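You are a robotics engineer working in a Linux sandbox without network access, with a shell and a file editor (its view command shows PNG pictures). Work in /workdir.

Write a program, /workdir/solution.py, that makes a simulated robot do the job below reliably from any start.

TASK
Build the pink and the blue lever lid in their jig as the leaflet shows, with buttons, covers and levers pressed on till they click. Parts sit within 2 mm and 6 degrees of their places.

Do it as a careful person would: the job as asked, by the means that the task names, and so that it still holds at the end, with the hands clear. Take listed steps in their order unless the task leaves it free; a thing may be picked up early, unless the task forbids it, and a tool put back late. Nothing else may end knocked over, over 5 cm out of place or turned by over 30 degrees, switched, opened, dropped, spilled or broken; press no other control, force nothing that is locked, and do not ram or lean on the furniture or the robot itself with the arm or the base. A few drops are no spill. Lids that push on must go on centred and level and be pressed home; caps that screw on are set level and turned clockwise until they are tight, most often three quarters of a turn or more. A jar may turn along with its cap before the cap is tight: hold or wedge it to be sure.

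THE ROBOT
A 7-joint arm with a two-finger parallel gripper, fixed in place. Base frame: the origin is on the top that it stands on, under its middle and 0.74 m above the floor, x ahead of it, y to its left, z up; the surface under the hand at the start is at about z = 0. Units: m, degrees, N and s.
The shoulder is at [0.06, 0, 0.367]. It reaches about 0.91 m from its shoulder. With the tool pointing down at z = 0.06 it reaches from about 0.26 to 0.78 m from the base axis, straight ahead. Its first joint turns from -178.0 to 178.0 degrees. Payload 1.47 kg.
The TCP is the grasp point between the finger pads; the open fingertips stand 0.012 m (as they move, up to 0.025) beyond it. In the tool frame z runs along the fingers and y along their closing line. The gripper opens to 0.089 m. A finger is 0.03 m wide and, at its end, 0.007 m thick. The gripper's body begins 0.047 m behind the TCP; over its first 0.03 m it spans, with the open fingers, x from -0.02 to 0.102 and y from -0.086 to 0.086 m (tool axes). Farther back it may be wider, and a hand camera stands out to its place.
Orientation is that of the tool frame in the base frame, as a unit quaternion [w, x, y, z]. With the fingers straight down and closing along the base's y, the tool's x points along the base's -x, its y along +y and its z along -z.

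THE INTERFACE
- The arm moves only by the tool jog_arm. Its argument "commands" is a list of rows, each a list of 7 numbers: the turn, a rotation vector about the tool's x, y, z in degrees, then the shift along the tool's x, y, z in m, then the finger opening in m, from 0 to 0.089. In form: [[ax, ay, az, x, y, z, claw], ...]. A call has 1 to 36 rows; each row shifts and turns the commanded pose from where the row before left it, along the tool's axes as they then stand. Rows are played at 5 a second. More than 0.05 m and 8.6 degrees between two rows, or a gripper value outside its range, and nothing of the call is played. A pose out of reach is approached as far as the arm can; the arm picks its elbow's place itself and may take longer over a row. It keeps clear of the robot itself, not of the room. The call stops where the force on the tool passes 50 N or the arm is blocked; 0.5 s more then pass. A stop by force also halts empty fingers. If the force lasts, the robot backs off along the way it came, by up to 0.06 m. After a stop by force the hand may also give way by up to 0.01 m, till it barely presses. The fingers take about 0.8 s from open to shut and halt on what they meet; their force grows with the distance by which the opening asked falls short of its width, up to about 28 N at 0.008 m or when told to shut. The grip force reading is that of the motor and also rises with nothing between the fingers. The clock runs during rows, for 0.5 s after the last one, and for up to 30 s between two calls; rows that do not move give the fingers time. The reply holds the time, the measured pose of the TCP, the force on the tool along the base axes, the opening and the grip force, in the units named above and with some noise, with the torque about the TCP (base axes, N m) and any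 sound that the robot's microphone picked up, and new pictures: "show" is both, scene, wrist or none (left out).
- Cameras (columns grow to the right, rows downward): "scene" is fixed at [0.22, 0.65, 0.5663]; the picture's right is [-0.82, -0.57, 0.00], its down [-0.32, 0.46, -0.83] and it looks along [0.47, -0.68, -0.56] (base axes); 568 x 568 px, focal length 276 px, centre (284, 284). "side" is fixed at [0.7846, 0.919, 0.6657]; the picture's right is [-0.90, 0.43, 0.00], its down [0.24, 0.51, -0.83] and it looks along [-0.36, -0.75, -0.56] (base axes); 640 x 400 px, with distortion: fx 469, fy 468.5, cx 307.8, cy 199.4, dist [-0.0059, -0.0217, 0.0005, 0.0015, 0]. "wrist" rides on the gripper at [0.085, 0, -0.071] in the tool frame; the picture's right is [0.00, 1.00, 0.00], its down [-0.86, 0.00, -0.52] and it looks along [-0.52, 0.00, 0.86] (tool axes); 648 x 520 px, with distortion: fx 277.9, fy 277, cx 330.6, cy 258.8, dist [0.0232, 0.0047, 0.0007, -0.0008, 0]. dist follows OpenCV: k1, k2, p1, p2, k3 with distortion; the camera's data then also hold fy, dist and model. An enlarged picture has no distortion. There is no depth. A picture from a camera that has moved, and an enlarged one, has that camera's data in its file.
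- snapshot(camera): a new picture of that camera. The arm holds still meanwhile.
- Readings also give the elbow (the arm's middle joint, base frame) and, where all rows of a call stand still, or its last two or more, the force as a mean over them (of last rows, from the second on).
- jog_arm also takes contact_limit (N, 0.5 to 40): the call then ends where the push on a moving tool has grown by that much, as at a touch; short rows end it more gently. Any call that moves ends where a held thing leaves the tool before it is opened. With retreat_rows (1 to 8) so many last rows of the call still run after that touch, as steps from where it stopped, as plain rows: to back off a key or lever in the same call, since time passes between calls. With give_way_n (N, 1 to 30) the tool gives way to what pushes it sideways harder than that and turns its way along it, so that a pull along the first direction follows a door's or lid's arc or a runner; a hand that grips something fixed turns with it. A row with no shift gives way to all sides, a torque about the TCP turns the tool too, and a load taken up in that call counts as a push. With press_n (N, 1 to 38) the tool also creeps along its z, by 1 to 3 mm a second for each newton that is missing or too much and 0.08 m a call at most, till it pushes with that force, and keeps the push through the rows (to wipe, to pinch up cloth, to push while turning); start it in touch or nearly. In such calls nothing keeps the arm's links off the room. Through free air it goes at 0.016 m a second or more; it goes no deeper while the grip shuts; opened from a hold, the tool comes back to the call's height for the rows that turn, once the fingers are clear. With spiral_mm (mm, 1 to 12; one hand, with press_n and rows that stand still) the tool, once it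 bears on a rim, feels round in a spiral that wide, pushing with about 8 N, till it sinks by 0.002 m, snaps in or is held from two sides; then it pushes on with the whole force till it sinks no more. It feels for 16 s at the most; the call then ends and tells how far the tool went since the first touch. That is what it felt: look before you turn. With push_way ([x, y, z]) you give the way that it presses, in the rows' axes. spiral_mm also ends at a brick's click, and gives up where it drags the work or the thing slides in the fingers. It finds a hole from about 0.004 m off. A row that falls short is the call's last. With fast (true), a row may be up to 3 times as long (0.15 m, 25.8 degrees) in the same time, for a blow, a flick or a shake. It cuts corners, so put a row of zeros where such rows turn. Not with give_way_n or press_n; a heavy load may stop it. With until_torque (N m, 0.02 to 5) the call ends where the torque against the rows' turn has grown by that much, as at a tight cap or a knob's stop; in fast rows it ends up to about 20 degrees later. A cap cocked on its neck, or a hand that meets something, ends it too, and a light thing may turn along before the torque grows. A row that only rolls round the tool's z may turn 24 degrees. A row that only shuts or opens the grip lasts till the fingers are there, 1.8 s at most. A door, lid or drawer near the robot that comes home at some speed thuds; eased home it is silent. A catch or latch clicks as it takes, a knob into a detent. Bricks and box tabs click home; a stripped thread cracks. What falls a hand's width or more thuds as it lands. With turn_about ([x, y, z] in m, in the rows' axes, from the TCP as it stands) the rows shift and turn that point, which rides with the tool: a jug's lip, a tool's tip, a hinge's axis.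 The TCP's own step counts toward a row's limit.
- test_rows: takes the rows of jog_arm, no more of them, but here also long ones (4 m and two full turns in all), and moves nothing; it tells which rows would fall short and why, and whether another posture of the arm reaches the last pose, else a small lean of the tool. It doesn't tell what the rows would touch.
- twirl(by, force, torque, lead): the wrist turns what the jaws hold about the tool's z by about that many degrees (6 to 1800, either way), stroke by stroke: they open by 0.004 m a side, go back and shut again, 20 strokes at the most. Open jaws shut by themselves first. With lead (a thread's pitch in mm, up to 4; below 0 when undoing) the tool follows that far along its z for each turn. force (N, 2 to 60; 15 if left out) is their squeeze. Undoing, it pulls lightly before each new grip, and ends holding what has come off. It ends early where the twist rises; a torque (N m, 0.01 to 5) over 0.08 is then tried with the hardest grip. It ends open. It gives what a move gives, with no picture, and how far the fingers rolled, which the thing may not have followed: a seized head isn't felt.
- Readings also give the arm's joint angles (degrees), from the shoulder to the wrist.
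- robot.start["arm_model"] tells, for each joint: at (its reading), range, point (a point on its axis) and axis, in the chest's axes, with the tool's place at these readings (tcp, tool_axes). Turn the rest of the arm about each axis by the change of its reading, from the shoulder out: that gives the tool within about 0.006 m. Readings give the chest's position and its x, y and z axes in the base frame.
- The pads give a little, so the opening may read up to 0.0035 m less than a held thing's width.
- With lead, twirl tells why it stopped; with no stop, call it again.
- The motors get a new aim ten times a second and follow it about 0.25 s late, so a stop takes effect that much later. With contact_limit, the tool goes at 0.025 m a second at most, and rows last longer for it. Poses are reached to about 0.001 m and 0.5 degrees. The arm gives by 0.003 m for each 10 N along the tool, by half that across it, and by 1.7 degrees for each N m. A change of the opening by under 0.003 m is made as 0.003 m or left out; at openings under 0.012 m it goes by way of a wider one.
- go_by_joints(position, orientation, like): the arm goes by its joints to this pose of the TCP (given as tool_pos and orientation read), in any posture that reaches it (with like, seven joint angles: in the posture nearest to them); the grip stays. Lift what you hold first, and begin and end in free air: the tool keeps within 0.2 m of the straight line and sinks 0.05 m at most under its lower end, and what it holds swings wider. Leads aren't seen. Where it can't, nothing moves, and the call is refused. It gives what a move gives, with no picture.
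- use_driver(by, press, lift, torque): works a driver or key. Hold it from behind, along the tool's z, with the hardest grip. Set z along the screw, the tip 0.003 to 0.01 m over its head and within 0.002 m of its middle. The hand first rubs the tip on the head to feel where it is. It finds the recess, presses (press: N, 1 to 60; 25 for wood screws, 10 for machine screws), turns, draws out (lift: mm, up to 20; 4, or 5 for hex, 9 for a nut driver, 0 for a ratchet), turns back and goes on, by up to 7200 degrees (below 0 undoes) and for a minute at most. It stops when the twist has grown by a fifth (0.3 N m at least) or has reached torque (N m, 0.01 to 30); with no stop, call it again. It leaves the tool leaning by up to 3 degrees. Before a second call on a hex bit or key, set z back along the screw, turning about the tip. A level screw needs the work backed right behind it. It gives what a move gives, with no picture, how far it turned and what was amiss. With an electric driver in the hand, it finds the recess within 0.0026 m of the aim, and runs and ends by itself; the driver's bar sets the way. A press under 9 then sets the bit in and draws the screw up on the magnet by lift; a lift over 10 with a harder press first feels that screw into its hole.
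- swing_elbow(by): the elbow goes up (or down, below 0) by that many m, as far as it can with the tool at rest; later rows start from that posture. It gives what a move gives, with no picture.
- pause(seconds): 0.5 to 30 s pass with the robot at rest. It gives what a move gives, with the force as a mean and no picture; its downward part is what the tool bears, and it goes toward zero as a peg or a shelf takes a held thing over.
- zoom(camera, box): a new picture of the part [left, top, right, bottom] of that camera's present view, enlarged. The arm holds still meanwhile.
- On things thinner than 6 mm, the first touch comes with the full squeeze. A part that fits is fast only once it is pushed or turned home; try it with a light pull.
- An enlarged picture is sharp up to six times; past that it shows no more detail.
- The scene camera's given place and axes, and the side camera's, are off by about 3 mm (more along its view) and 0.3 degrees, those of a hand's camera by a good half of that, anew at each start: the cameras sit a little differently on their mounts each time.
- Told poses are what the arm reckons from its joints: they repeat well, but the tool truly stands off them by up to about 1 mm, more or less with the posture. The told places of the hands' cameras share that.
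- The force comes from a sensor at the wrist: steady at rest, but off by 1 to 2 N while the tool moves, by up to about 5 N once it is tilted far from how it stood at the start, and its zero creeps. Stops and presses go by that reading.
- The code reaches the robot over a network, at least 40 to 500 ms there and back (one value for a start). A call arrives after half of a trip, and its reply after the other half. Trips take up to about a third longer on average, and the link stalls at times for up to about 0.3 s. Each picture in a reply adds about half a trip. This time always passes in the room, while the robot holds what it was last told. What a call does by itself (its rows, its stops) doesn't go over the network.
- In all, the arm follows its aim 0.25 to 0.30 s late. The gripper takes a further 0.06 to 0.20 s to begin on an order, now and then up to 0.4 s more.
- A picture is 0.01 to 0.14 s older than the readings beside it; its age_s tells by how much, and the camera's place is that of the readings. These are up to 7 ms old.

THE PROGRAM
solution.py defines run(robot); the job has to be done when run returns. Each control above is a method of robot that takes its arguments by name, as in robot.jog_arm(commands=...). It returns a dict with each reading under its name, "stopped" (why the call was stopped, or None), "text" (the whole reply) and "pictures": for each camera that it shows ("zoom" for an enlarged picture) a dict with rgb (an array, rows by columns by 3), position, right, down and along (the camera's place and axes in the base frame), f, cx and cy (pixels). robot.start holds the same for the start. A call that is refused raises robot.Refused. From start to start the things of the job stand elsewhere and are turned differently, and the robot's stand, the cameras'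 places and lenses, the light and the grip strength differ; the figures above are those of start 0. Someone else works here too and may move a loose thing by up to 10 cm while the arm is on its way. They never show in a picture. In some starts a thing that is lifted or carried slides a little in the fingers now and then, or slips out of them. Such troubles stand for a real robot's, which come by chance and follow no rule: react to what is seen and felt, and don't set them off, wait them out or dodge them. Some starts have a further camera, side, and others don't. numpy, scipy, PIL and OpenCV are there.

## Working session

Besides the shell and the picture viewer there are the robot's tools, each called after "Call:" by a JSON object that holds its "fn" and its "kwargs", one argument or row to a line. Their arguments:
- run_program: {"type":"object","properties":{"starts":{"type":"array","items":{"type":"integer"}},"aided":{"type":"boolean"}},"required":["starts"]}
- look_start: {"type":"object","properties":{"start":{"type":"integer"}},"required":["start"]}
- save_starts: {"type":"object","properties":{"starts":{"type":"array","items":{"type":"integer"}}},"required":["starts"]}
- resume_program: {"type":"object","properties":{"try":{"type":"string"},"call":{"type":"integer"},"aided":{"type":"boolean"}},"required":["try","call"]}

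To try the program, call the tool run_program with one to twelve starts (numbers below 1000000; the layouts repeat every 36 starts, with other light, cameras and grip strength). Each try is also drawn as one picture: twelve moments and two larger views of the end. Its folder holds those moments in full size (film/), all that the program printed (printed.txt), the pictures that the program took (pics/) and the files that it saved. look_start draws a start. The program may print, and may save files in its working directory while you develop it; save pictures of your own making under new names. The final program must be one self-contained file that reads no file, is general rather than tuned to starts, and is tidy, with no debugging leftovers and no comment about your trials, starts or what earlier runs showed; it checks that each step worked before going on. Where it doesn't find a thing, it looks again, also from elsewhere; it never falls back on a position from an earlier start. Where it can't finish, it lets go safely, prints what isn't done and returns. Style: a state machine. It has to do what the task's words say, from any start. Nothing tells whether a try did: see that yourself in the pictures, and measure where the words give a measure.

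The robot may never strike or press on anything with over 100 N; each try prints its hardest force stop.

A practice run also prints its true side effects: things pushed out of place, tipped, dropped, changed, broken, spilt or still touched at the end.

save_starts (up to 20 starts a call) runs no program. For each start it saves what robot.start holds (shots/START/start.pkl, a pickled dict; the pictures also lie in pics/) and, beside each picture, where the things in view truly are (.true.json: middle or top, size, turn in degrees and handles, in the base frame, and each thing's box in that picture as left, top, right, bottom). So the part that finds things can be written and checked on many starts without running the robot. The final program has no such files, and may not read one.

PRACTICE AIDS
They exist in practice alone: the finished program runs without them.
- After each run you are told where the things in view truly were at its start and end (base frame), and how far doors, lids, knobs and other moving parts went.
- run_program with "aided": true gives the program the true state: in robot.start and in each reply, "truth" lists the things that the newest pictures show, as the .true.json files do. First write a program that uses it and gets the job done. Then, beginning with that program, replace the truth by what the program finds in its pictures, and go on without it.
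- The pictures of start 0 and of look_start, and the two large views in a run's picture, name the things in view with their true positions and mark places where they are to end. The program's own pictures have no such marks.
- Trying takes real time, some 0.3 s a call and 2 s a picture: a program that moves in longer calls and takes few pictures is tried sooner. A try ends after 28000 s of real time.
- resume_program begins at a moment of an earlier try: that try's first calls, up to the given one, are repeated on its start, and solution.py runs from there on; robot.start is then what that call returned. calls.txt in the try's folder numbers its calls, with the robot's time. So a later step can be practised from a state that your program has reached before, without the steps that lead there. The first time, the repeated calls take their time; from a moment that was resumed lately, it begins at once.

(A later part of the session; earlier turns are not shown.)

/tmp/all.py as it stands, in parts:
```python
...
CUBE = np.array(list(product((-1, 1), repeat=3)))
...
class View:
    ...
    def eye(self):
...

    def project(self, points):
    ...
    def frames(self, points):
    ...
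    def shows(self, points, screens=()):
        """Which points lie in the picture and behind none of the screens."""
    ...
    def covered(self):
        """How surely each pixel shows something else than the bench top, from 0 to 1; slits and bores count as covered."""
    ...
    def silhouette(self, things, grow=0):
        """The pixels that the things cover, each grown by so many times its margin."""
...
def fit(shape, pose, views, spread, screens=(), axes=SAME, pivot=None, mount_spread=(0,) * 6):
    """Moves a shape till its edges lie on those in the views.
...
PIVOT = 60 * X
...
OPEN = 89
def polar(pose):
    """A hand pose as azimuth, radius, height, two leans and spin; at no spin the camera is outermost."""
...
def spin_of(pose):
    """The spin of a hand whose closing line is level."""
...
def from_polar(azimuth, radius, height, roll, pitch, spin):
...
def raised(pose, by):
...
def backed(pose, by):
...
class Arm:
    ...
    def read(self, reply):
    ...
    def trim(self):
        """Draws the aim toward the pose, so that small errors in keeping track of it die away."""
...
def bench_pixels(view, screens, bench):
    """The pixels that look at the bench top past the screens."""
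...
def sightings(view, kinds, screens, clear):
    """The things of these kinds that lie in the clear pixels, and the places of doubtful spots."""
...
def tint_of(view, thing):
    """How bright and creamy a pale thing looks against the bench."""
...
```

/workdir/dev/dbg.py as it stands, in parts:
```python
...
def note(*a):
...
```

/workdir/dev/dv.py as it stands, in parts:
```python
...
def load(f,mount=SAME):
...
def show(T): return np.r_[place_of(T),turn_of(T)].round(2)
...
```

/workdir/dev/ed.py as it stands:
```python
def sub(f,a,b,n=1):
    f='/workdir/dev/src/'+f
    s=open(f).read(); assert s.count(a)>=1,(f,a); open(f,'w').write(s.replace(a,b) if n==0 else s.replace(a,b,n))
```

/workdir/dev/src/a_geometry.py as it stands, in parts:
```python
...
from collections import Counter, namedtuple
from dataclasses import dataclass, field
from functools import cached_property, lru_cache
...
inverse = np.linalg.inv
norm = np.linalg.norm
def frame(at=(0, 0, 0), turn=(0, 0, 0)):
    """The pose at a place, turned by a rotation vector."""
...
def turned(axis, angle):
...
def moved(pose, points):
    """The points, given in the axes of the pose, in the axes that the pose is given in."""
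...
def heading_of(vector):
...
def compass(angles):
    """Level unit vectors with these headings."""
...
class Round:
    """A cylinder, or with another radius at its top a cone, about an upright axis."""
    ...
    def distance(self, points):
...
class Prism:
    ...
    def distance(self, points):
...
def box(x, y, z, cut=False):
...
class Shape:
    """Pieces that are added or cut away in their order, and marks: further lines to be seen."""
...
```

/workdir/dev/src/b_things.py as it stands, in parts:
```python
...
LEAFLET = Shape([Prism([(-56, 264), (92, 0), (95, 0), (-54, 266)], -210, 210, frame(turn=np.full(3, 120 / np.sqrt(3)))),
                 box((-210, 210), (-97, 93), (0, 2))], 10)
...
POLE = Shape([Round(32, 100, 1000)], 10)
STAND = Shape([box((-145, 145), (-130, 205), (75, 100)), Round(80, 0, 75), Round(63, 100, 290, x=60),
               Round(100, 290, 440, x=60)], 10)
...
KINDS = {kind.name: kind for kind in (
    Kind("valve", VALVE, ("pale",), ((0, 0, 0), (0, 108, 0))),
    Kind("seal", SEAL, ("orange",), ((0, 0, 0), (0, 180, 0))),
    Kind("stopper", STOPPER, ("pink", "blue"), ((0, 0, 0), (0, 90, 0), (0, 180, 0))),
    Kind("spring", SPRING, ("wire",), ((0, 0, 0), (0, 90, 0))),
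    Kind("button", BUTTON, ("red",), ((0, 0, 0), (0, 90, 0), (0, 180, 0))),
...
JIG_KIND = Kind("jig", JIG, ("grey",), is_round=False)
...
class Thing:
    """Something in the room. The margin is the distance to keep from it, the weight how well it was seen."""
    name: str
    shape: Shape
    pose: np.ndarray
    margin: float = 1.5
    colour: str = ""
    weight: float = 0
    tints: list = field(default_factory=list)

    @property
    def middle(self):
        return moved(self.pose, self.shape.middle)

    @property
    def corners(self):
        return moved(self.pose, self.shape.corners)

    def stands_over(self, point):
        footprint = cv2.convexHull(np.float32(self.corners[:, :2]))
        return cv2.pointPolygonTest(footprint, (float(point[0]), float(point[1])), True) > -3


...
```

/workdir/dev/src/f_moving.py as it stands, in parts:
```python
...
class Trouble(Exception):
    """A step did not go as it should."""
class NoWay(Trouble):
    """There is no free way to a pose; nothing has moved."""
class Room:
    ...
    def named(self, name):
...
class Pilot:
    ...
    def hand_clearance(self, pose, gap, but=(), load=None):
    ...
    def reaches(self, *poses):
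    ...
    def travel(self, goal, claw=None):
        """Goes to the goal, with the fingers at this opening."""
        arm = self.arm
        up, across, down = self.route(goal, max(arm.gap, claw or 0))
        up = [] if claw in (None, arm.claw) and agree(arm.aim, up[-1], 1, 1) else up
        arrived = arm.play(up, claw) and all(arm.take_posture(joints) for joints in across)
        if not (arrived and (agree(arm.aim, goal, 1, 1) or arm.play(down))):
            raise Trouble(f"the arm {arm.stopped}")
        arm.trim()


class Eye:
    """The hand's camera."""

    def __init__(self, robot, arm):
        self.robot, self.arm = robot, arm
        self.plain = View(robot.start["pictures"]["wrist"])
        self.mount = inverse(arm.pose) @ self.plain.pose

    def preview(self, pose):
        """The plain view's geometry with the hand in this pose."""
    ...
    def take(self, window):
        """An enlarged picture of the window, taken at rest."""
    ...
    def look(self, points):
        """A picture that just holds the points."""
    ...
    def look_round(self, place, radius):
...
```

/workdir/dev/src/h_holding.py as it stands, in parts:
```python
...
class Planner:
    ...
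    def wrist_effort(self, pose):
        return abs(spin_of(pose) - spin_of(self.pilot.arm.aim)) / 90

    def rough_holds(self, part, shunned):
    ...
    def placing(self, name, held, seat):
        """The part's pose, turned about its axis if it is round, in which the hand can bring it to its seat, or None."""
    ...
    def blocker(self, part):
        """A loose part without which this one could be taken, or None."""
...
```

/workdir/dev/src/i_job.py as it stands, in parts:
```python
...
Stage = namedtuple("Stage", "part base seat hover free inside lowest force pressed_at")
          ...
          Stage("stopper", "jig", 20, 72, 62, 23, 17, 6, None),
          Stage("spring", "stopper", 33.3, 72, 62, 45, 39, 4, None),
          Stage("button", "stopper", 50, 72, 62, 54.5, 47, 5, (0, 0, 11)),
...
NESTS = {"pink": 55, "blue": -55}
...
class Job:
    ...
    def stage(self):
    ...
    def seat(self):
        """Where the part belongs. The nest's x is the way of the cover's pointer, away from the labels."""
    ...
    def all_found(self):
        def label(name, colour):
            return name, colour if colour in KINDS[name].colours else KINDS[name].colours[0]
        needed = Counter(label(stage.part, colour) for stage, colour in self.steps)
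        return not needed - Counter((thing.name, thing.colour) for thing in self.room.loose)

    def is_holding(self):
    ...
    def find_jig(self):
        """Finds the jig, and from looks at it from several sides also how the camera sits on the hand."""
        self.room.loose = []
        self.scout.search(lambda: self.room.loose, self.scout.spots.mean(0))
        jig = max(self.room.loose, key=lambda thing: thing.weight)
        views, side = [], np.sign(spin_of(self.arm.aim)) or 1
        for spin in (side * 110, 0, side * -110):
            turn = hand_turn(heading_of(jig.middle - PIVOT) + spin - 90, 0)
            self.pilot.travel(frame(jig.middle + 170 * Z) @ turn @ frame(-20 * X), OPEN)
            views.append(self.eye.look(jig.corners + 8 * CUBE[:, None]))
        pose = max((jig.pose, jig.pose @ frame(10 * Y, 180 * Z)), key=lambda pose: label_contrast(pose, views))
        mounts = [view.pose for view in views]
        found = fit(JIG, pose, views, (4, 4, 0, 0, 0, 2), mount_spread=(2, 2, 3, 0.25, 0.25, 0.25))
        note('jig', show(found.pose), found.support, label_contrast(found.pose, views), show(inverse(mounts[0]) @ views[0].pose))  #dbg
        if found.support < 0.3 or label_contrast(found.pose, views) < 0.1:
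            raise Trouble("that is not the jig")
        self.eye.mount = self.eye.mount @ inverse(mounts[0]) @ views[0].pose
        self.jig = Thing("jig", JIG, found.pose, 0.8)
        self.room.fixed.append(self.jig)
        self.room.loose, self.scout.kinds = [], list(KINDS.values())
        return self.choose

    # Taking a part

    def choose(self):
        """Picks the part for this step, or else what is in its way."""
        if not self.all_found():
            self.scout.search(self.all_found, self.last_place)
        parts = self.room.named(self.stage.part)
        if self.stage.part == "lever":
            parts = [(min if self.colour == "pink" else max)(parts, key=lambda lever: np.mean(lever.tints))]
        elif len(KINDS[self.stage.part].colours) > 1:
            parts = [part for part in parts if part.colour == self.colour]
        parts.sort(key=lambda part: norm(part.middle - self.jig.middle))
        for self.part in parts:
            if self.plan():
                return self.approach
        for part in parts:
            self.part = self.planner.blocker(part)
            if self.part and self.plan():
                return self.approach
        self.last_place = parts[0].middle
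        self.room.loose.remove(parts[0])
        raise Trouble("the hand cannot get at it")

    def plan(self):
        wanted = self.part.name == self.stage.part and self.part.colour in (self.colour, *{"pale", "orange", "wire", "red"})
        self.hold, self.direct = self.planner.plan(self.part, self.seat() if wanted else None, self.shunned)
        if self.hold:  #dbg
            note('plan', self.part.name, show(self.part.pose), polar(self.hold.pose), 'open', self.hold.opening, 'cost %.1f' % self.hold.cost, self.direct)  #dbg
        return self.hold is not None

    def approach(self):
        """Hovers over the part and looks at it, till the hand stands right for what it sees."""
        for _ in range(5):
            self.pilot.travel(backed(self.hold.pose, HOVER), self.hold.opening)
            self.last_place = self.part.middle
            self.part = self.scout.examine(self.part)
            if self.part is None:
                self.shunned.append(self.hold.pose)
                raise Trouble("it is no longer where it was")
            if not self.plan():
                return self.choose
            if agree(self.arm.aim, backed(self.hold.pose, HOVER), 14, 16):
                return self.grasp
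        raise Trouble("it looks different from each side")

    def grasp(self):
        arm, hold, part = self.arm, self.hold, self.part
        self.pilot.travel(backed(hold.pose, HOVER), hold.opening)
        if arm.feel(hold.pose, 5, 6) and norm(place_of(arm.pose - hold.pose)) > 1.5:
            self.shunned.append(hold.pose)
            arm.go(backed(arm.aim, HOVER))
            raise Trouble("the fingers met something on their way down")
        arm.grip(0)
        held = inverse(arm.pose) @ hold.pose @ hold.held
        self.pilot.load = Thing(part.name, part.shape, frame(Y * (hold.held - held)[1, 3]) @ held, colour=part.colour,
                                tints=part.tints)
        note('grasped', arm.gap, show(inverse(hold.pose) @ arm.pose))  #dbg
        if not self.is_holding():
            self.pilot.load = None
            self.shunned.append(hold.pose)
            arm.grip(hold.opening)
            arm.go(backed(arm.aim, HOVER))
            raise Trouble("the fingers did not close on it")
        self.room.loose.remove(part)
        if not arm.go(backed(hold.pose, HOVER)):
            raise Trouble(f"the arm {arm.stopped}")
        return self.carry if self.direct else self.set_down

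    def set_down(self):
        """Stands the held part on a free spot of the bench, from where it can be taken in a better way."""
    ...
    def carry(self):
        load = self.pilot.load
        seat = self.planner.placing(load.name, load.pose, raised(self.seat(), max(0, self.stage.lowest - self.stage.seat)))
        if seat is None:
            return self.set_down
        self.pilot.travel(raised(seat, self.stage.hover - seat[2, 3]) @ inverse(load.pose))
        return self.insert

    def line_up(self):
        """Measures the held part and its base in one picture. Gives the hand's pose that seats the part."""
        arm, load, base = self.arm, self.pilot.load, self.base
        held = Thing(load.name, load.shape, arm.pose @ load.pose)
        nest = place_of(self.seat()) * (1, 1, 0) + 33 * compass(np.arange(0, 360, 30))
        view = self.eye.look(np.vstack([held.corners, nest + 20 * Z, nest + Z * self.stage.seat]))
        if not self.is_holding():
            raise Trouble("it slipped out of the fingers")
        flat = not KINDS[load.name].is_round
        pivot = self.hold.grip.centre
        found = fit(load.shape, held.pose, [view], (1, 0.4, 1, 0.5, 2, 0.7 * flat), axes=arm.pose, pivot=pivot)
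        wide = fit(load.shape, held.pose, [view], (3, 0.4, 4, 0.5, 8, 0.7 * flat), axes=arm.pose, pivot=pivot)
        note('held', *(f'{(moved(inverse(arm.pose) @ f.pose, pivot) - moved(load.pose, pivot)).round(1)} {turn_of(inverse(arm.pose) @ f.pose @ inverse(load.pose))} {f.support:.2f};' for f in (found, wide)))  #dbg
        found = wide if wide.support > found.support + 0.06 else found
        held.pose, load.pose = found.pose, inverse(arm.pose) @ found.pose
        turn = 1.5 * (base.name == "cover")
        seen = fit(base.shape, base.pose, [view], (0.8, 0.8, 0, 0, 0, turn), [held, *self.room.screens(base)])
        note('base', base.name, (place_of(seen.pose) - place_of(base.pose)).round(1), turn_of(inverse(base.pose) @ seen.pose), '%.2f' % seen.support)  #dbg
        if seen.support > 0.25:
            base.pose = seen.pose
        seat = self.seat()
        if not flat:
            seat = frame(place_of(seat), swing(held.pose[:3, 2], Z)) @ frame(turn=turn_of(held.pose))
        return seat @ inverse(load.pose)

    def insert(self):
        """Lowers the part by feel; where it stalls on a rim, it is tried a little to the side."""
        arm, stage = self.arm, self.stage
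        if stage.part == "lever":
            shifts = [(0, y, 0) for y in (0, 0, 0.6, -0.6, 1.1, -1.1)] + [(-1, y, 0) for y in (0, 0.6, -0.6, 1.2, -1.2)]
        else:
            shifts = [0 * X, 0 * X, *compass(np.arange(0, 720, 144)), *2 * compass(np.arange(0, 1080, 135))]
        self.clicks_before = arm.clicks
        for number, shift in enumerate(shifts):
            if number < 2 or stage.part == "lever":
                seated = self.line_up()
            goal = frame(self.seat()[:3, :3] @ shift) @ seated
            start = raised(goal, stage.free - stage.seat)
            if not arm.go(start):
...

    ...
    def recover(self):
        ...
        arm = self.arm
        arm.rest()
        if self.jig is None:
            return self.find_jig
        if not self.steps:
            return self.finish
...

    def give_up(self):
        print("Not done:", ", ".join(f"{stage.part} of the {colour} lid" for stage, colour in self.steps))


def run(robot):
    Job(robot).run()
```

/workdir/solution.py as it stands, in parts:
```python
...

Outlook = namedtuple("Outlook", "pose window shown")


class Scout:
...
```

View /tmp/a.png

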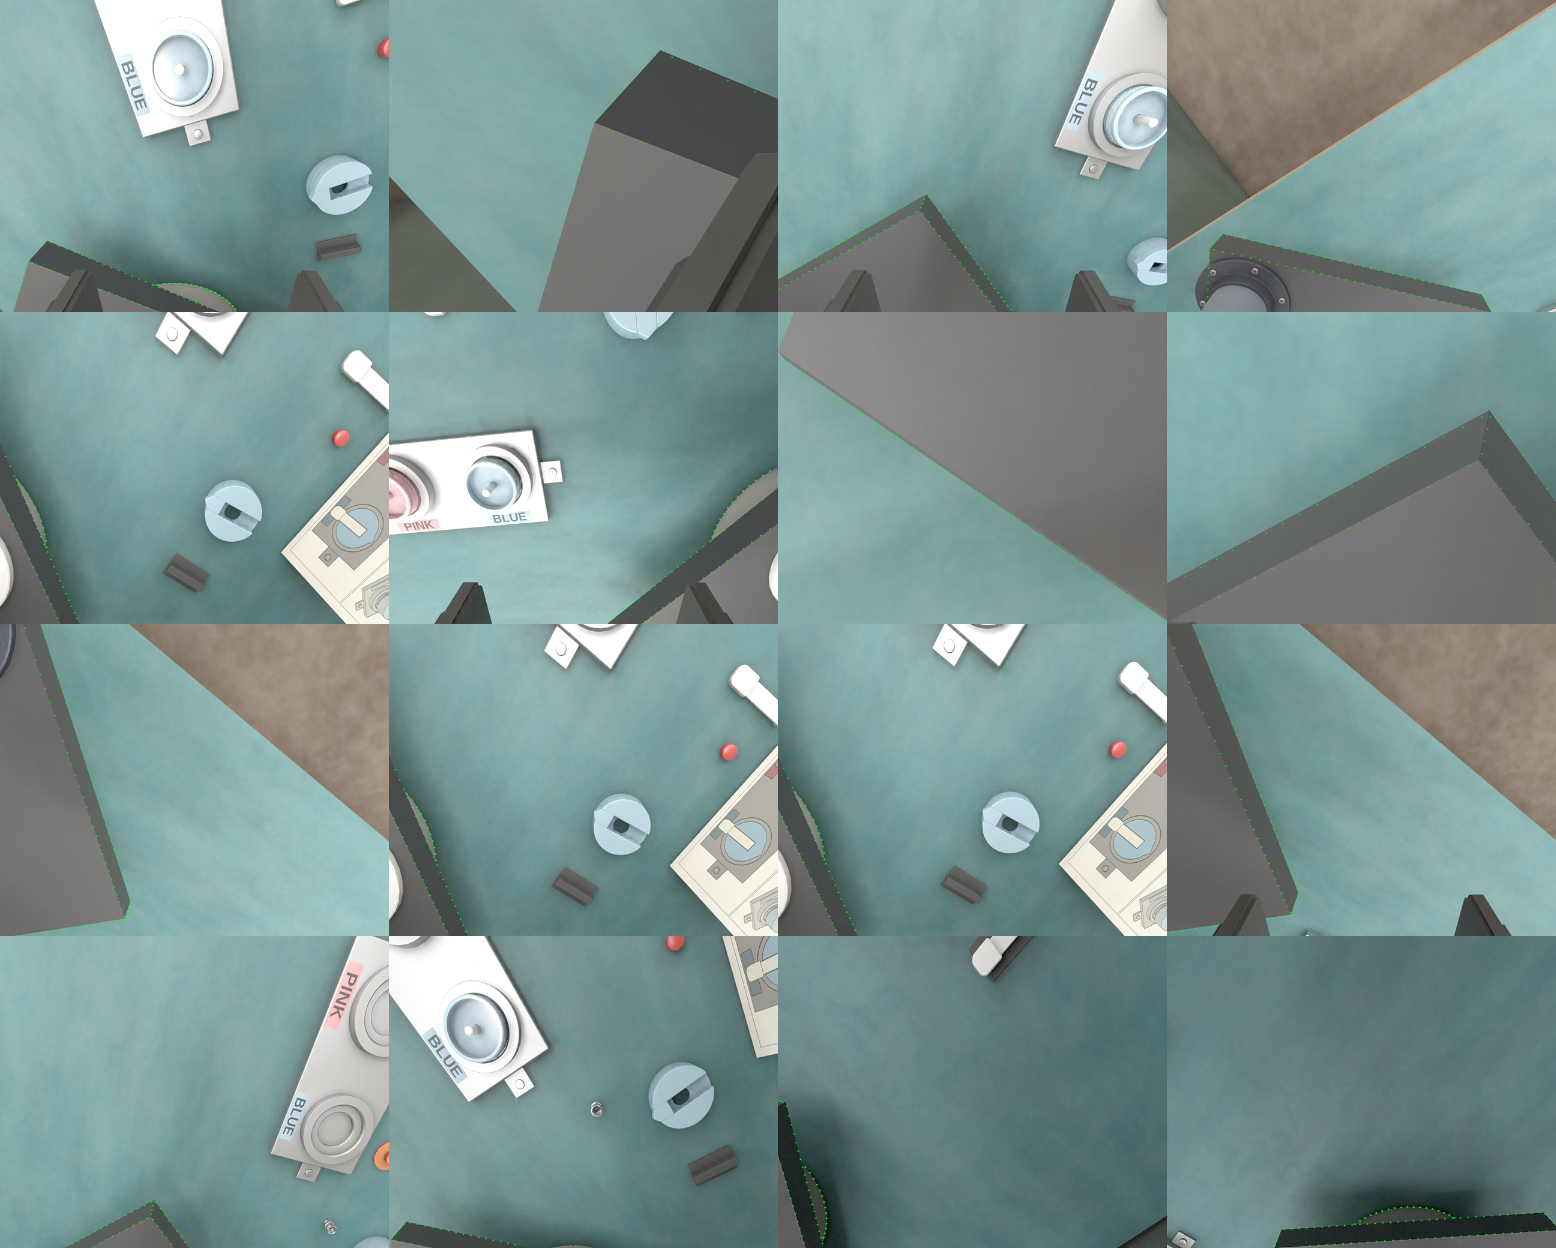

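```bash
cd /workdir/runs/017_start0; awk '/STATE insert spring/{f=1} /STATE recover spring pink 396/{f=0} f' log.txt | cut -c1-170 | head -64; cd /workdir; python3 dev/mont.py 3 600 runs/017_start0/v039.png runs/017_start0/v040.png runs/017_start0/v041.png
```

```text
STATE insert spring pink 340 s
   t343.0 [ 35.1 427.4 105.8  -0.1  13.8  -0.1] J [ 35.  24.   0. 124.  -0.  46.   0.] F [-0.7  0.5 -0.4] g12.8   
   view 39
held [ 0.4 -0.1  0.2] [-0.2  0.6  0. ] 0.44; [-3.9  0.1  3. ] [ -0.1 -11.6  -0. ] 0.56;
base stopper [0.3 0.  0. ] [ 0.  0. -0.] 0.66
   t345.4 [ 35.3 428.5  98.4  -0.1   2.6  -0.2] J [ 35.  20.   0. 135.  -1.  28.   1.] F [-0.7  0.9 -0.5] g12.8   
   t346.2 [ 35.1 427.3  98.3  -0.1   2.6  -0.1] J [ 35.  20.   0. 136.  -1.  28.   1.] F [-0.7  0.7 -0.6] g12.8   
   t347.1 [ 35.3 428.3  98.4  -0.1   2.6  -0.2] J [ 35.  20.   0. 135.  -1.  28.   1.] F [-0.7  0.6 -0.6] g12.8   
   t348.0 [ 35.1 427.3  98.   -0.1   2.6  -0.1] J [ 35.  20.   0. 136.  -1.  28.   1.] F [-0.5  0.7 -0.6] g12.8   
   t348.9 [ 35.1 428.5  98.3  -0.1   2.6  -0.1] J [ 35.  20.   0. 135.  -1.  28.   1.] F [-0.7  0.6 -0.5] g12.8   
   t350.3 [ 35.2 428.2  92.3  -0.1   2.6  -0.2] J [ 35.  21.   0. 135.  -1.  27.   1.] F [-0.6  0.6  0.1] g12.8  stopped in row 4: the force on the tool changed by as muc
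insert 0 height 55.9 off [ 0.   0.2 22.6]
   t351.2 [ 35.2 427.7  99.8  -0.2   2.1  -0.2] J [ 35.  19.   1. 136.  -1.  27.   1.] F [-0.4  0.6 -0.9] g12.8   
   t352.4 [ 35.2 428.2 100.1  -0.2   2.1  -0.2] J [ 35.  19.   0. 136.  -1.  27.   1.] F [-0.5  0.6 -0.6] g12.8   
   view 40
held [-0.5  0.1  0.7] [-0.   0.2 -0. ] 0.60; [-0.7  0.   1. ] [ 0.   0.4 -0. ] 0.60;
base stopper [0.1 0.1 0. ] [ 0.  0. -0.] 0.64
   t353.8 [ 35.2 428.4  99.   -0.2   2.1  -0.2] J [ 35.  19.   0. 136.  -1.  27.   1.] F [-0.5  0.6 -0.6] g12.8   
   t355.4 [ 35.2 429.1  92.1  -0.2   2.1  -0.2] J [ 35.  21.   1. 135.  -1.  26.   1.] F [-0.5  0.5  0.3] g12.8  stopped in row 5: the force on the tool changed by as muc
insert 1 height 55.1 off [ 0.2  0.8 21.8]
   t356.2 [ 35.2 428.3 101.4   0.4   2.7  -0.2] J [ 34.  19.   1. 135.  -0.  28.   0.] F [-0.7  0.4 -0.6] g12.8   
   t357.1 [ 35.1 428.4  98.9   0.4   2.7  -0. ] J [ 34.  20.   1. 135.  -0.  28.  -0.] F [-0.6  0.6 -0.5] g12.8   
   t358.8 [ 35.1 429.7  91.9   0.4   2.7   0. ] J [ 34.  21.   1. 135.  -0.  27.   0.] F [-0.5  0.6  0.2] g12.8  stopped in row 5: the force on the tool changed by as muc
insert 2 height 54.9 off [ 1.2  0.9 21.6]
   t359.6 [ 35.1 428.9 101.4   0.4   2.7  -0. ] J [ 34.  19.   1. 135.  -0.  28.   0.] F [-0.6  0.5 -0.6] g12.8   
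   t360.5 [ 35.3 428.8  99.2  -0.2   2.6  -0.2] J [ 34.  20.   1. 135.  -1.  28.   1.] F [-0.6  0.7 -0.8] g12.8   
   t362.2 [ 35.3 429.7  92.2  -0.2   2.6  -0.3] J [ 34.  21.   1. 135.  -1.  27.   1.] F [-0.5  0.4 -0.1] g12.8  stopped in row 5: the force on the tool changed by as muc
insert 3 height 55.2 off [-0.4  1.1 21.9]
   t363.0 [ 35.4 428.4 100.9  -0.2   2.6  -0.3] J [ 34.  19.   1. 135.  -1.  28.   1.] F [-0.6  0.4 -0.8] g12.8   
   t363.9 [ 35.2 427.8  98.9  -0.2   2.6  -0.3] J [ 34.  20.   1. 135.  -1.  28.   1.] F [-0.5  0.4 -0.6] g12.8   
   t365.5 [ 35.2 428.5  92.2  -0.3   2.6  -0.1] J [ 34.  21.   1. 135.  -1.  27.   1.] F [-0.5  0.5 -0.4] g12.8  stopped in row 5: the force on the tool changed by as muc
insert 4 height 55.2 off [ 0.5 -0.2 21.9]
   t366.4 [ 35.2 427.4 100.7  -0.3   2.6  -0.1] J [ 34.  19.   1. 135.  -1.  28.   1.] F [-0.4  0.5 -0.8] g12.8   
   t367.4 [ 35.1 429.3  98.1   0.3   2.3  -0.2] J [ 34.  20.   1. 135.  -0.  27.   0.] F [-0.7  0.  -0.7] g12.8   
   t368.5 [ 35.2 429.3  98.2   0.3   2.2  -0.1] J [ 34.  20.   1. 135.  -0.  27.   0.] F [-0.6  0.4 -0.8] g12.8   
   t370.1 [ 35.2 430.1  92.1   0.3   2.1  -0.3] J [ 34.  21.   1. 135.  -0.  26.   0.] F [-0.3  0.6  0. ] g12.8  stopped in row 5: the force on the tool changed by as muc
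insert 5 height 55.1 off [-0.1  1.8 21.8]
   t371.0 [ 35.2 428.9 100.2   0.3   2.2  -0.3] J [ 34.  19.   2. 135.  -0.  28.   0.] F [-0.8  0.4 -0.7] g12.8   
   t371.9 [ 35.2 427.6  99.1   0.3   2.2  -0.2] J [ 34.  19.   2. 136.  -0.  27.   0.] F [-0.7  0.5 -0.7] g12.8   
   t372.8 [ 35.4 427.6  99.2   0.3   2.2  -0.4] J [ 34.  19.   2. 136.  -0.  27.   0.] F [-0.5  0.4 -0.6] g12.8   
   t373.6 [ 35.2 427.7  99.2   0.3   2.2  -0.2] J [ 34.  19.   2. 136.  -0.  27.   0.] F [-0.6  0.5 -0.7] g12.8   
   t374.5 [ 35.4 427.8  99.1   0.3   2.2  -0.4] J [ 34.  19.   2. 136.  -0.  27.   0.] F [-0.5  0.4 -0.7] g12.8   
   t375.4 [ 35.2 427.7  99.1   0.3   2.2  -0.2] J [ 34.  19.   2. 136.  -0.  27.   0.] F [-0.5  0.4 -0.7] g12.8   
   t376.9 [ 35.2 427.5  92.1   0.3   2.2  -0.2] J [ 34.  20.   2. 136.  -0.  26.   0.] F [-0.5  0.4  0.4] g12.8  stopped in row 4: the force on the tool changed by as muc
insert 6 height 55.1 off [-0.6 -0.8 21.8]
   t377.9 [ 35.3 427.6 100.6  -0.2   2.4  -0.3] J [ 34.  19.   1. 136.  -1.  28.   1.] F [-0.6  0.5 -0.7] g12.8   
   t378.9 [ 34.9 429.   99.1  -0.3   2.2   0.1] J [ 34.  20.   1. 135.  -1.  27.   1.] F [-0.4  0.4 -0.4] g12.8   
   t380.6 [ 34.9 429.4  92.   -0.3   2.2   0.1] J [ 34.  21.   1. 135.  -1.  26.   1.] F [-0.4  0.5 -0.1] g12.8  stopped in row 5: the force on the tool changed by as muc
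insert 7 height 55.0 off [ 2.3  0.7 21.7]
   t381.4 [ 34.9 428.6 100.9  -0.3   2.2   0.1] J [ 34.  19.   1. 136.  -1.  28.   1.] F [-0.4  0.4 -0.8] g12.8   
   t382.3 [ 35.4 429.8  99.   -0.2   2.2  -0.4] J [ 34.  20.   1. 135.  -1.  27.   2.] F [-0.3  0.3 -0.6] g12.8   
   t384.6 [ 35.4 429.5  75.3  -0.2   2.4  -0.4] J [ 34.  24.   1. 135.  -2.  24.   2.] F [-0.4  0.5 -0.6] g12.8   
insert 8 height 38.3 off [-1.   1.2  5. ]
STATE release spring pink 392 s
   t386.2 [ 35.4 429.6  75.4   0.3   2.2  -0.4] J [ 33.  24.   2. 135.  -1.  24.   1.] F [-0.4  0.5 -0.6] g19.5   
   t387.3 [ 35.4 428.7 125.8   0.3   2.2  -0.3] J [ 33.  15.   2. 136.  -0.  32.   1.] F [-0.4  0.4 -0.9] g19.5   
   t388.5 [ 35.4 429.1 125.6   0.3   2.2  -0.3] J [ 33.  15.   2. 136.  -0.  32.   1.] F [-0.3  0.4 -0.9] g19.5   
   view 41
seated [ 1.8 -0.5  0.  -0.  -0.   0. ] 0.10 85
TROUBLE it is not in its place
```

View /tmp/a.png

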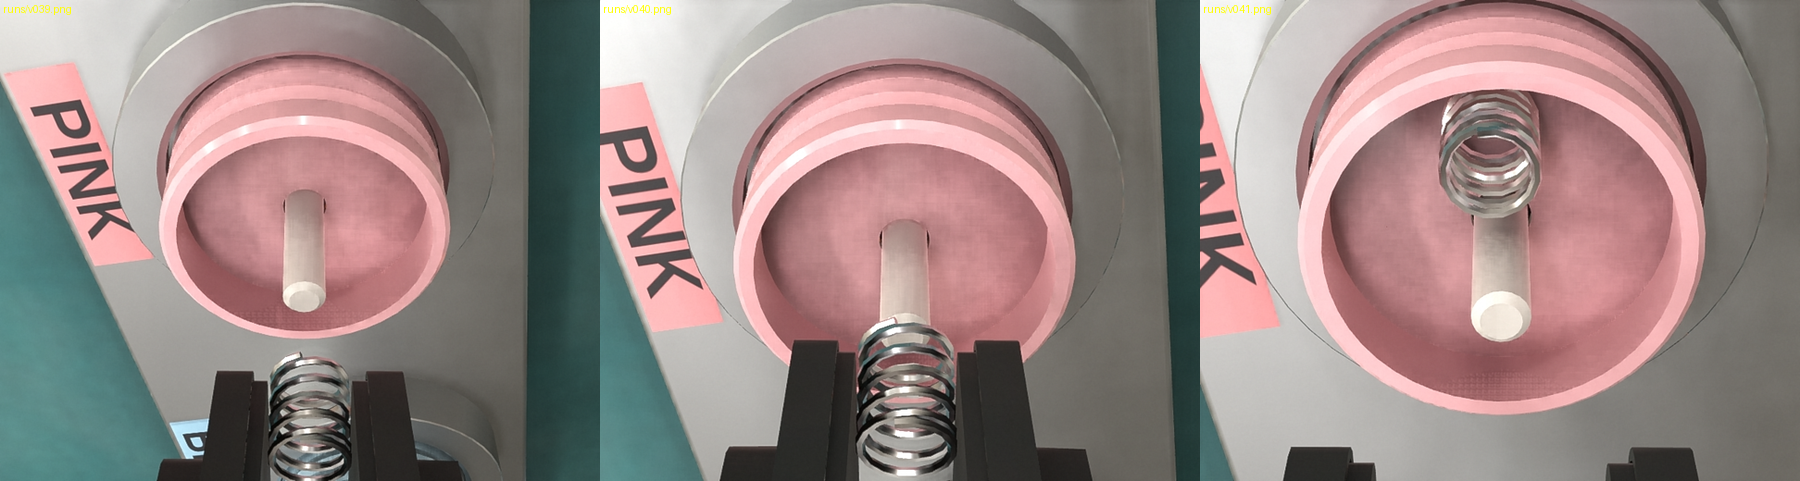

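```bash
cd /workdir/dev; python3 - <<'E'
from ed import sub
sub('b_things.py','''STAND = Shape([box((-145, 145), (-130, 205), (75, 100)), Round(80, 0, 75), Round(63, 100, 290, x=60),''',
'''STAND = Shape([box((-138, 139), (-131, 217), (69, 103)), Round(110, 0, 69), Round(63, 103, 290, x=60),''')
sub('h_holding.py','''        return abs(spin_of(pose) - spin_of(self.pilot.arm.aim)) / 90
''','''        """The cost of turning the hand from where it is to this pose, and of coming near the end of its spin."""
        spin, aim = spin_of(pose), self.pilot.arm.aim
        return abs(spin - spin_of(aim)) / 90 + abs(pose[2, 0] - aim[2, 0]) + max(0, abs(spin) - 120) / 40
''')
E
cat > src/g_scouting.py <<'E'
# ---------------------------------------------------------------- scouting

Outlook = namedtuple("Outlook", "pose window shown")


class Scout:
    """Looks over the bench and keeps the room's list of loose things up to date."""
    WINDOWS = {300: (168, 20, 492, 280), 210: (116, 2, 544, 345)}  # by the hand's height

    def __init__(self, pilot, eye, leaflet):
        self.pilot, self.room, self.eye, self.leaflet = pilot, pilot.room, eye, leaflet
        self.kinds = [JIG_KIND]
        grid = moved(leaflet.pose, np.array(list(product(range(-570, 571, 30), range(-70, 621, 30), [0]))))
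        free = (LEAFLET.distance(moved(inverse(leaflet.pose), grid)) > 12) & (STAND.distance(grid + 85 * Z) > 0)
        self.spots = grid[free & (norm(grid - PIVOT, axis=1) < 850)]
        self.outlooks = list(self.find_outlooks())

    def find_outlooks(self):
        azimuths = heading_of(self.spots.mean(0) - PIVOT) + np.arange(-105, 106, 15)
        for azimuth, radius, height, spin in product(azimuths, (230, 300, 380, 470, 560, 650), self.WINDOWS,
                                                     (0, -80, 80, -150, 150)):
            pose, window = from_polar(azimuth, radius, height, 0, 0, spin), self.WINDOWS[height]
            view = self.eye.preview(pose)
            pixels = view.project(self.spots)
            shown = ((pixels > np.add(window[:2], 14)) & (pixels < (window[2] - 14, min(window[3] - 14, 290)))).all(1)
            if shown.any() and self.pilot.hand_clearance(pose, OPEN) > 12:
                shown[shown] = view.shows(self.spots[shown] + 4 * Z, self.room.screens())
                yield Outlook(pose, window, shown)

    def search(self, found, focus=None):
        """Looks from one outlook after another till found() holds, and tells whether it does.

        Without a focus, where the search is to begin, it covers the whole bench in any case.
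        """
        weights = np.ones(len(self.spots))
        if focus is not None:
            weights = 0.03 + np.exp(-norm((self.spots - focus)[:, :2], axis=1) / 90)
        outlooks, pictures, checked = list(self.outlooks), 0, []
        while outlooks and pictures < 24:
            here = polar(self.pilot.arm.aim)
            efforts = 1 + abs(np.array([polar(outlook.pose) for outlook in outlooks]) - here) @ [0.01, 0, 0, 0, 0, 0.001]
            gains = np.array([weights[outlook.shown].sum() for outlook in outlooks])
            if found() and (focus is not None or gains.max() < 25):
                break
            outlook = outlooks.pop((gains / efforts).argmax())
            if not self.pilot.try_travel(outlook.pose, OPEN):
                continue
            pictures += 1
            _, doubts = self.register(self.eye.take(outlook.window))
            weights[outlook.shown] *= 0.02
            for doubt in doubts[:3]:
                known = any(thing.stands_over(doubt) and thing.weight > SURE for thing in self.room.loose)
                if not found() and not known and sum(norm(doubt - place) < 25 for place in checked) < 2:
                    checked.append(doubt)
                    self.register(self.eye.look_round(doubt, 40 + max(kind.shape.radius for kind in self.kinds)))
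        return found()

    def visit(self, place):
        """Goes to the nearest outlook that shows the place."""
        spot = norm(self.spots - place, axis=1).argmin()
        poses = [outlook.pose for outlook in self.outlooks if outlook.shown[spot]]
        poses.sort(key=lambda pose: norm(self.eye.preview(pose).eye - place))
        if not any(self.pilot.try_travel(pose, OPEN) for pose in poses):
            raise NoWay("there is no place to look at it from")

    def register(self, view):
        """Takes in what the view shows; gives the things seen and the doubtful places."""
        found = fit(LEAFLET, self.leaflet.pose, [view], (4, 4, 0, 0, 0, 0.8), self.room.screens(self.leaflet))
        if found.seen * view.bench_scale > 500 and found.support > 0.5:
            self.leaflet.pose, self.leaflet.margin = found.pose, 2
        screens = self.room.screens()
        clear = bench_pixels(view, screens, self.leaflet.pose)
        things, doubts = sightings(view, self.kinds, screens, clear)
        known = [old for old in self.room.loose if not self.is_gone(old, view, clear)]
        fresh = []
        for thing in things:
            same = [old for old in known if (old.name == "rest") == (thing.name == "rest")
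                    and (old.stands_over(thing.middle) or thing.stands_over(old.middle))]
            if thing.name == "lever":
                thing.tints = [tint_of(view, thing), *(tint for old in same for tint in old.tints)]
            if all(thing.weight > 0.7 * old.weight for old in same):
                known = [old for old in known if old not in same]
                fresh.append(thing)
        self.room.loose = known + fresh
        note('  seen', *(f'{t.name} {t.colour} {show(t.pose)} {t.info} w{t.weight:.1f}{"" if t in fresh else " (old)"};' for t in things), 'doubts', *(d[:2].round() for d in doubts))  #dbg
        return things, doubts

    def examine(self, part):
        """The part as a close look from here shows it, or None."""
        self.room.loose.remove(part)
        view = self.eye.look_round(part.middle, part.shape.radius + 38)
        things = [thing for thing in self.register(view)[0] if thing in self.room.loose
                  and (thing.name, thing.colour) == (part.name, part.colour)]
        found = min(things, key=lambda thing: norm(thing.middle - part.middle), default=None)
        if found:
            found.examined, found.tints = True, found.tints + part.tints * found.stands_over(part.middle)
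            if found.name == "lever":
                self.look_again(found, view)
        return found

    def look_again(self, part, view):
        """Settles a part's height and tilt with a second view from the side."""
        start = self.pilot.arm.aim
        poses = [backed(start, back) @ frame(Y * side) for back in (10, 40) for side in (70, -70, 45, -45)]
        if not any(self.pilot.hand_clearance(pose, self.pilot.arm.gap) > 10 and self.pilot.try_travel(pose) for pose in poses):
            return
        views = [view, self.eye.look_round(part.middle, part.shape.radius + 25)]
        ray = view.eye - part.middle
        fits = [fit(part.shape, frame(ray / ray[2] * (height - part.middle[2])) @ part.pose, views, (3, 3, 3, 6, 8, 3),
                    self.room.screens(), axes=turned(Z, heading_of(part.pose[:3, 0]))) for height in (5, 11, 18)]
        note('  stereo', *(f'{show(f.pose)} {f.support:.2f};' for f in fits))  #dbg
        part.pose = max(fits, key=lambda found: found.support).pose
        self.pilot.travel(start)

    @staticmethod
    def is_gone(thing, view, clear):
        """Whether the view shows bare bench where the thing was."""
        if not view.frames(thing.corners).all():
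            return False
        pixels = view.silhouette([thing])
        return clear[pixels].mean() > 0.7 and view.covered[pixels & clear].mean() < 0.15
E
python3 - <<'E'
import os; os.chdir('/workdir/dev')
from ed import sub
sub('g_scouting.py','''Outlook = namedtuple("Outlook", "pose window shown")
''','''Outlook = namedtuple("Outlook", "pose window shown")
SURE = 0.5  # the weight from which a sighting is trusted
''')
sub('b_things.py','''    tints: list = field(default_factory=list)
''','''    examined: bool = False
    tints: list = field(default_factory=list)
''')
sub('f_moving.py','''            raise Trouble(f"the arm {arm.stopped}")
        arm.trim()
''','''            raise Trouble(f"the arm {arm.stopped}")
        arm.trim()

    def try_travel(self, goal, claw=None):
        """Goes to the goal if there is a way, and tells whether there was."""
        try:
            if not self.reaches(goal):
                return False
            self.travel(goal, claw)
        except NoWay:
            return False
        return True
''')
sub('i_job.py','''Stage("spring", "stopper", 33.3, 72, 62, 45, 39, 4, None)''','''Stage("spring", "stopper", 33.3, 72, 64, 45, 39, 4, None)''')
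sub('i_job.py','''        return not needed - Counter((thing.name, thing.colour) for thing in self.room.loose)
''','''        return not needed - Counter((thing.name, thing.colour) for thing in self.room.loose if thing.weight > SURE)

    def candidates(self, least=0):
        """The loose parts of at least this weight that would do for the present step. The pink lid has the darker lever."""
        parts = [part for part in self.room.named(self.stage.part) if part.weight > least]
        if self.stage.part == "lever":
            wanted = 2 if self.colour == "pink" else 1
            parts = sorted(parts, key=lambda lever: -lever.weight)[:wanted]
            return [min(parts, key=lambda lever: np.mean(lever.tints))] if len(parts) == wanted else []
        parts = [part for part in parts if part.colour == self.colour or part.colour not in NESTS]
        return sorted(parts, key=lambda part: norm(part.middle - self.jig.middle))

    def goal(self):
        """The part's pose at the end of the hand's way; from there it drops to its seat."""
        return raised(self.seat(), max(0, self.stage.lowest - self.stage.seat))
''')
sub('i_job.py','''        self.scout.search(lambda: self.room.loose, self.scout.spots.mean(0))
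''','''        if not self.scout.search(lambda: self.room.named("jig"), self.scout.spots.mean(0)):
            raise Trouble("the jig is nowhere to be seen")
''')
sub('i_job.py','''        self.room.loose, self.scout.kinds = [], list(KINDS.values())
        return self.choose
''','''        self.room.loose, self.scout.kinds = [], list(KINDS.values())
        return self.survey

    def survey(self):
        self.scout.search(self.all_found)
        return self.choose
''')
s=open('src/i_job.py').read()
a=s.index('    def choose(self):'); b=s.index('    def approach(self):')
s=s[:a]+'''    def choose(self):
        """Picks the part for this step, or else what is in its way."""
        if not self.candidates(SURE):
            self.scout.search(lambda: self.candidates(SURE), self.last_place)
        parts = self.candidates(SURE) or self.candidates()
        if not parts:
            self.troubles += 2
            raise Trouble("it is nowhere to be seen")
        if any(self.plan(part) for part in parts):
            return self.approach
        self.part = next((part for part in parts if not part.examined), None)
        if self.part:
            return self.inspect
        if any(self.plan(self.planner.blocker(part)) for part in parts):
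            return self.approach
        self.last_place, self.shunned = parts[0].middle, []
        self.room.loose.remove(parts[0])
        raise Trouble("the hand cannot get at it")

    def plan(self, part):
        """Chooses a hold on the part, and tells whether there is one."""
        if part is None:
            return False
        self.part = part
        self.hold, self.direct = self.planner.plan(part, self.goal() if part in self.candidates() else None, self.shunned)
        if self.hold:  #dbg
            note('plan', self.part.name, show(self.part.pose), polar(self.hold.pose), 'open', self.hold.opening, 'cost %.1f' % self.hold.cost, self.direct)  #dbg
        return self.hold is not None

    def inspect(self):
        """Takes a closer look at a part that seems to be out of the hand's reach."""
        self.last_place = self.part.middle
        self.scout.visit(self.part.middle)
        if self.scout.examine(self.part) is None:
            raise Trouble("it is no longer where it was")
        return self.choose

'''+s[b:]
open('src/i_job.py','w').write(s)
sub('i_job.py','''            self.part = self.scout.examine(self.part)
            if self.part is None:
                self.shunned.append(self.hold.pose)
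                raise Trouble("it is no longer where it was")
            if not self.plan():
''','''            part = self.scout.examine(self.part)
            if part is None:
                self.shunned.append(self.hold.pose)
                raise Trouble("it is no longer where it was")
            if not self.plan(part):
''')
sub('i_job.py','''        seat = self.planner.placing(load.name, load.pose, raised(self.seat(), max(0, self.stage.lowest - self.stage.seat)))
''','''        seat = self.planner.placing(load.name, load.pose, self.goal())
''')
sub('i_job.py','''        view = self.eye.look(np.vstack([held.corners, nest + 20 * Z, nest + Z * self.stage.seat]))
''','''        around = (held.corners + 4 * CUBE[:, None]).reshape(-1, 3)
        view = self.eye.look(np.vstack([around, nest + 20 * Z, nest + Z * self.stage.seat]))
''')
sub('i_job.py','''        found = fit(load.shape, held.pose, [view], (1, 0.4, 1, 0.5, 2, 0.7 * flat), axes=arm.pose, pivot=pivot)
''','''        spread = np.array([1, 0.4, 1, 0.5, 2, 0.7 * flat]) * (0.4 if load.name == "spring" else 1)
        found = fit(load.shape, held.pose, [view], spread, axes=arm.pose, pivot=pivot)
''')
sub('i_job.py','''        found = wide if wide.support > found.support + 0.06 else found
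''','''        found = wide if wide.support > found.support + 0.06 and load.name != "spring" else found
''')
sub('i_job.py','''            shifts = [0 * X, 0 * X, *compass(np.arange(0, 720, 144)), *2 * compass(np.arange(0, 1080, 135))]
''','''            shifts = [0 * X, 0 * X, *1.1 * compass(np.arange(0, 720, 144))][:2 if stage.part == "spring" else None]
''')
sub('i_job.py','''            if number < 2 or stage.part == "lever":
                seated = self.line_up()
            goal = frame(self.seat()[:3, :3] @ shift) @ seated
''','''            goal = self.line_up()
            goal = frame(self.seat()[:3, :3] @ shift) @ goal
''')
sub('i_job.py','''        if self.jig is None:
            return self.find_jig
''','''        if self.jig is None:
            return self.find_jig if self.scout else self.find_bench
''')
sub('i_job.py','''    def give_up(self):
        print(''','''    def give_up(self):
        """Puts down what the hand holds, draws the hand clear and tells what is left."""
        try:
            if self.is_holding():
                self.set_down()
            self.pilot.travel(raised(self.arm.aim, 60))
        except (Trouble, self.robot.Refused) as trouble:
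            print(f"Letting go: {trouble}")
        print(''')
sub('i_job.py','''        self.pilot.load = Thing(part.name, part.shape, frame(Y * (hold.held - held)[1, 3]) @ held, colour=part.colour,
                                tints=part.tints)
''','''        self.pilot.load = replace(part, pose=frame(Y * (hold.held - held)[1, 3]) @ held, examined=False)
''')
sub('a_geometry.py','from dataclasses import dataclass, field','from dataclasses import dataclass, field, replace')
E
python3 build.py; python3 t10.py 0 1 2 3 4 5 6 7 8 9 10 11 12 13 14 15 16 17
```

```text
0 | 5.4s | spring [729. 387.] ASIDE lean28 sp14 c9.5 1.5s | cover [762. 223.] ASIDE lean56 sp7 c28.8 0.5s
1 | 3.0s | spring [442. 711.] ASIDE lean28 sp14 c10.1 0.7s | cover [254.  75.] direct lean14 sp14 c5.3 0.4s
2 | 2.4s | cover [756.   5.] direct lean0 sp14 c5.6 0.2s
3 | 3.5s | spring [279.  43.] direct lean14 sp14 c5.2 1.0s | button [845.  64.   6.] NONE blocker None
4 | 3.2s | valve [ 104. -164.] direct lean14 sp14 c5.7 0.4s | button [ 751. -306.] direct lean14 sp14 c5.4 0.1s | lever [ 265. -368.] direct lean5 sp14 c5.8 0.0s
5 | 6.1s | valve [ 173. -104.] ASIDE lean28 sp14 c10.7 2.5s | spring [185.  79.] ASIDE lean28 sp14 c10.6 2.1s
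6 | 4.4s | seal [239. -59.] direct lean14 sp14 c5.7 1.3s | button [734. 110.   6.] NONE blocker None
7 | 4.6s | button [189. -51.] ASIDE lean28 sp14 c11.9 2.3s
8 | 4.2s | seal [425. 696.] ASIDE lean28 sp14 c9.4 0.9s | valve [282.   4.] direct lean14 sp14 c5.0 1.1s
9 | 2.8s | spring [ 366. -325.] direct lean14 sp14 c8.1 0.6s
10 | 4.8s | seal [426. 246.] direct lean14 sp14 c5.5 0.6s | spring [162.  12.] ASIDE lean28 sp7 c18.9 1.6s | cover [732. 321.] direct lean14 sp14 c5.4 0.1s | cover [274.   9.] direct lean14 sp14 c5.1 0.6s | lever [226. -70.] ASIDE lean33 sp14 c11.7 0.5s
11 | 3.9s | cover [222. -65.] direct lean14 sp14 c6.4 0.5s | lever [372.  -3.] direct lean9 sp14 c9.6 0.3s
12 | 27.4s | spring [685. 421.] direct lean14 sp14 c5.3 0.2s | seal [303.  16.   6.] NONE blocker None | spring [195.  -7.] ASIDE lean28 sp14 c10.1 2.3s
13 | 7.8s | seal [665. 521.] ASIDE lean28 sp14 c10.0 1.0s | valve [249. 100.] direct lean14 sp14 c5.1 1.3s | seal [177.  25.] ASIDE lean28 sp14 c10.2 3.0s | lever [717. 320.   4.] NONE blocker None | cover [262.   1.] direct lean14 sp14 c5.9 1.1s
14 | 2.5s | lever [ 474. -113.] direct lean5 sp14 c8.3 0.1s
15 | 2.6s
16 | 4.2s | seal [618. 462.] direct lean14 sp14 c5.1 0.3s | lever [229. 114.   4.] NONE blocker None
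17 | 2.5s | cover [778.  75.] direct lean14 sp14 c5.0 0.1s
```

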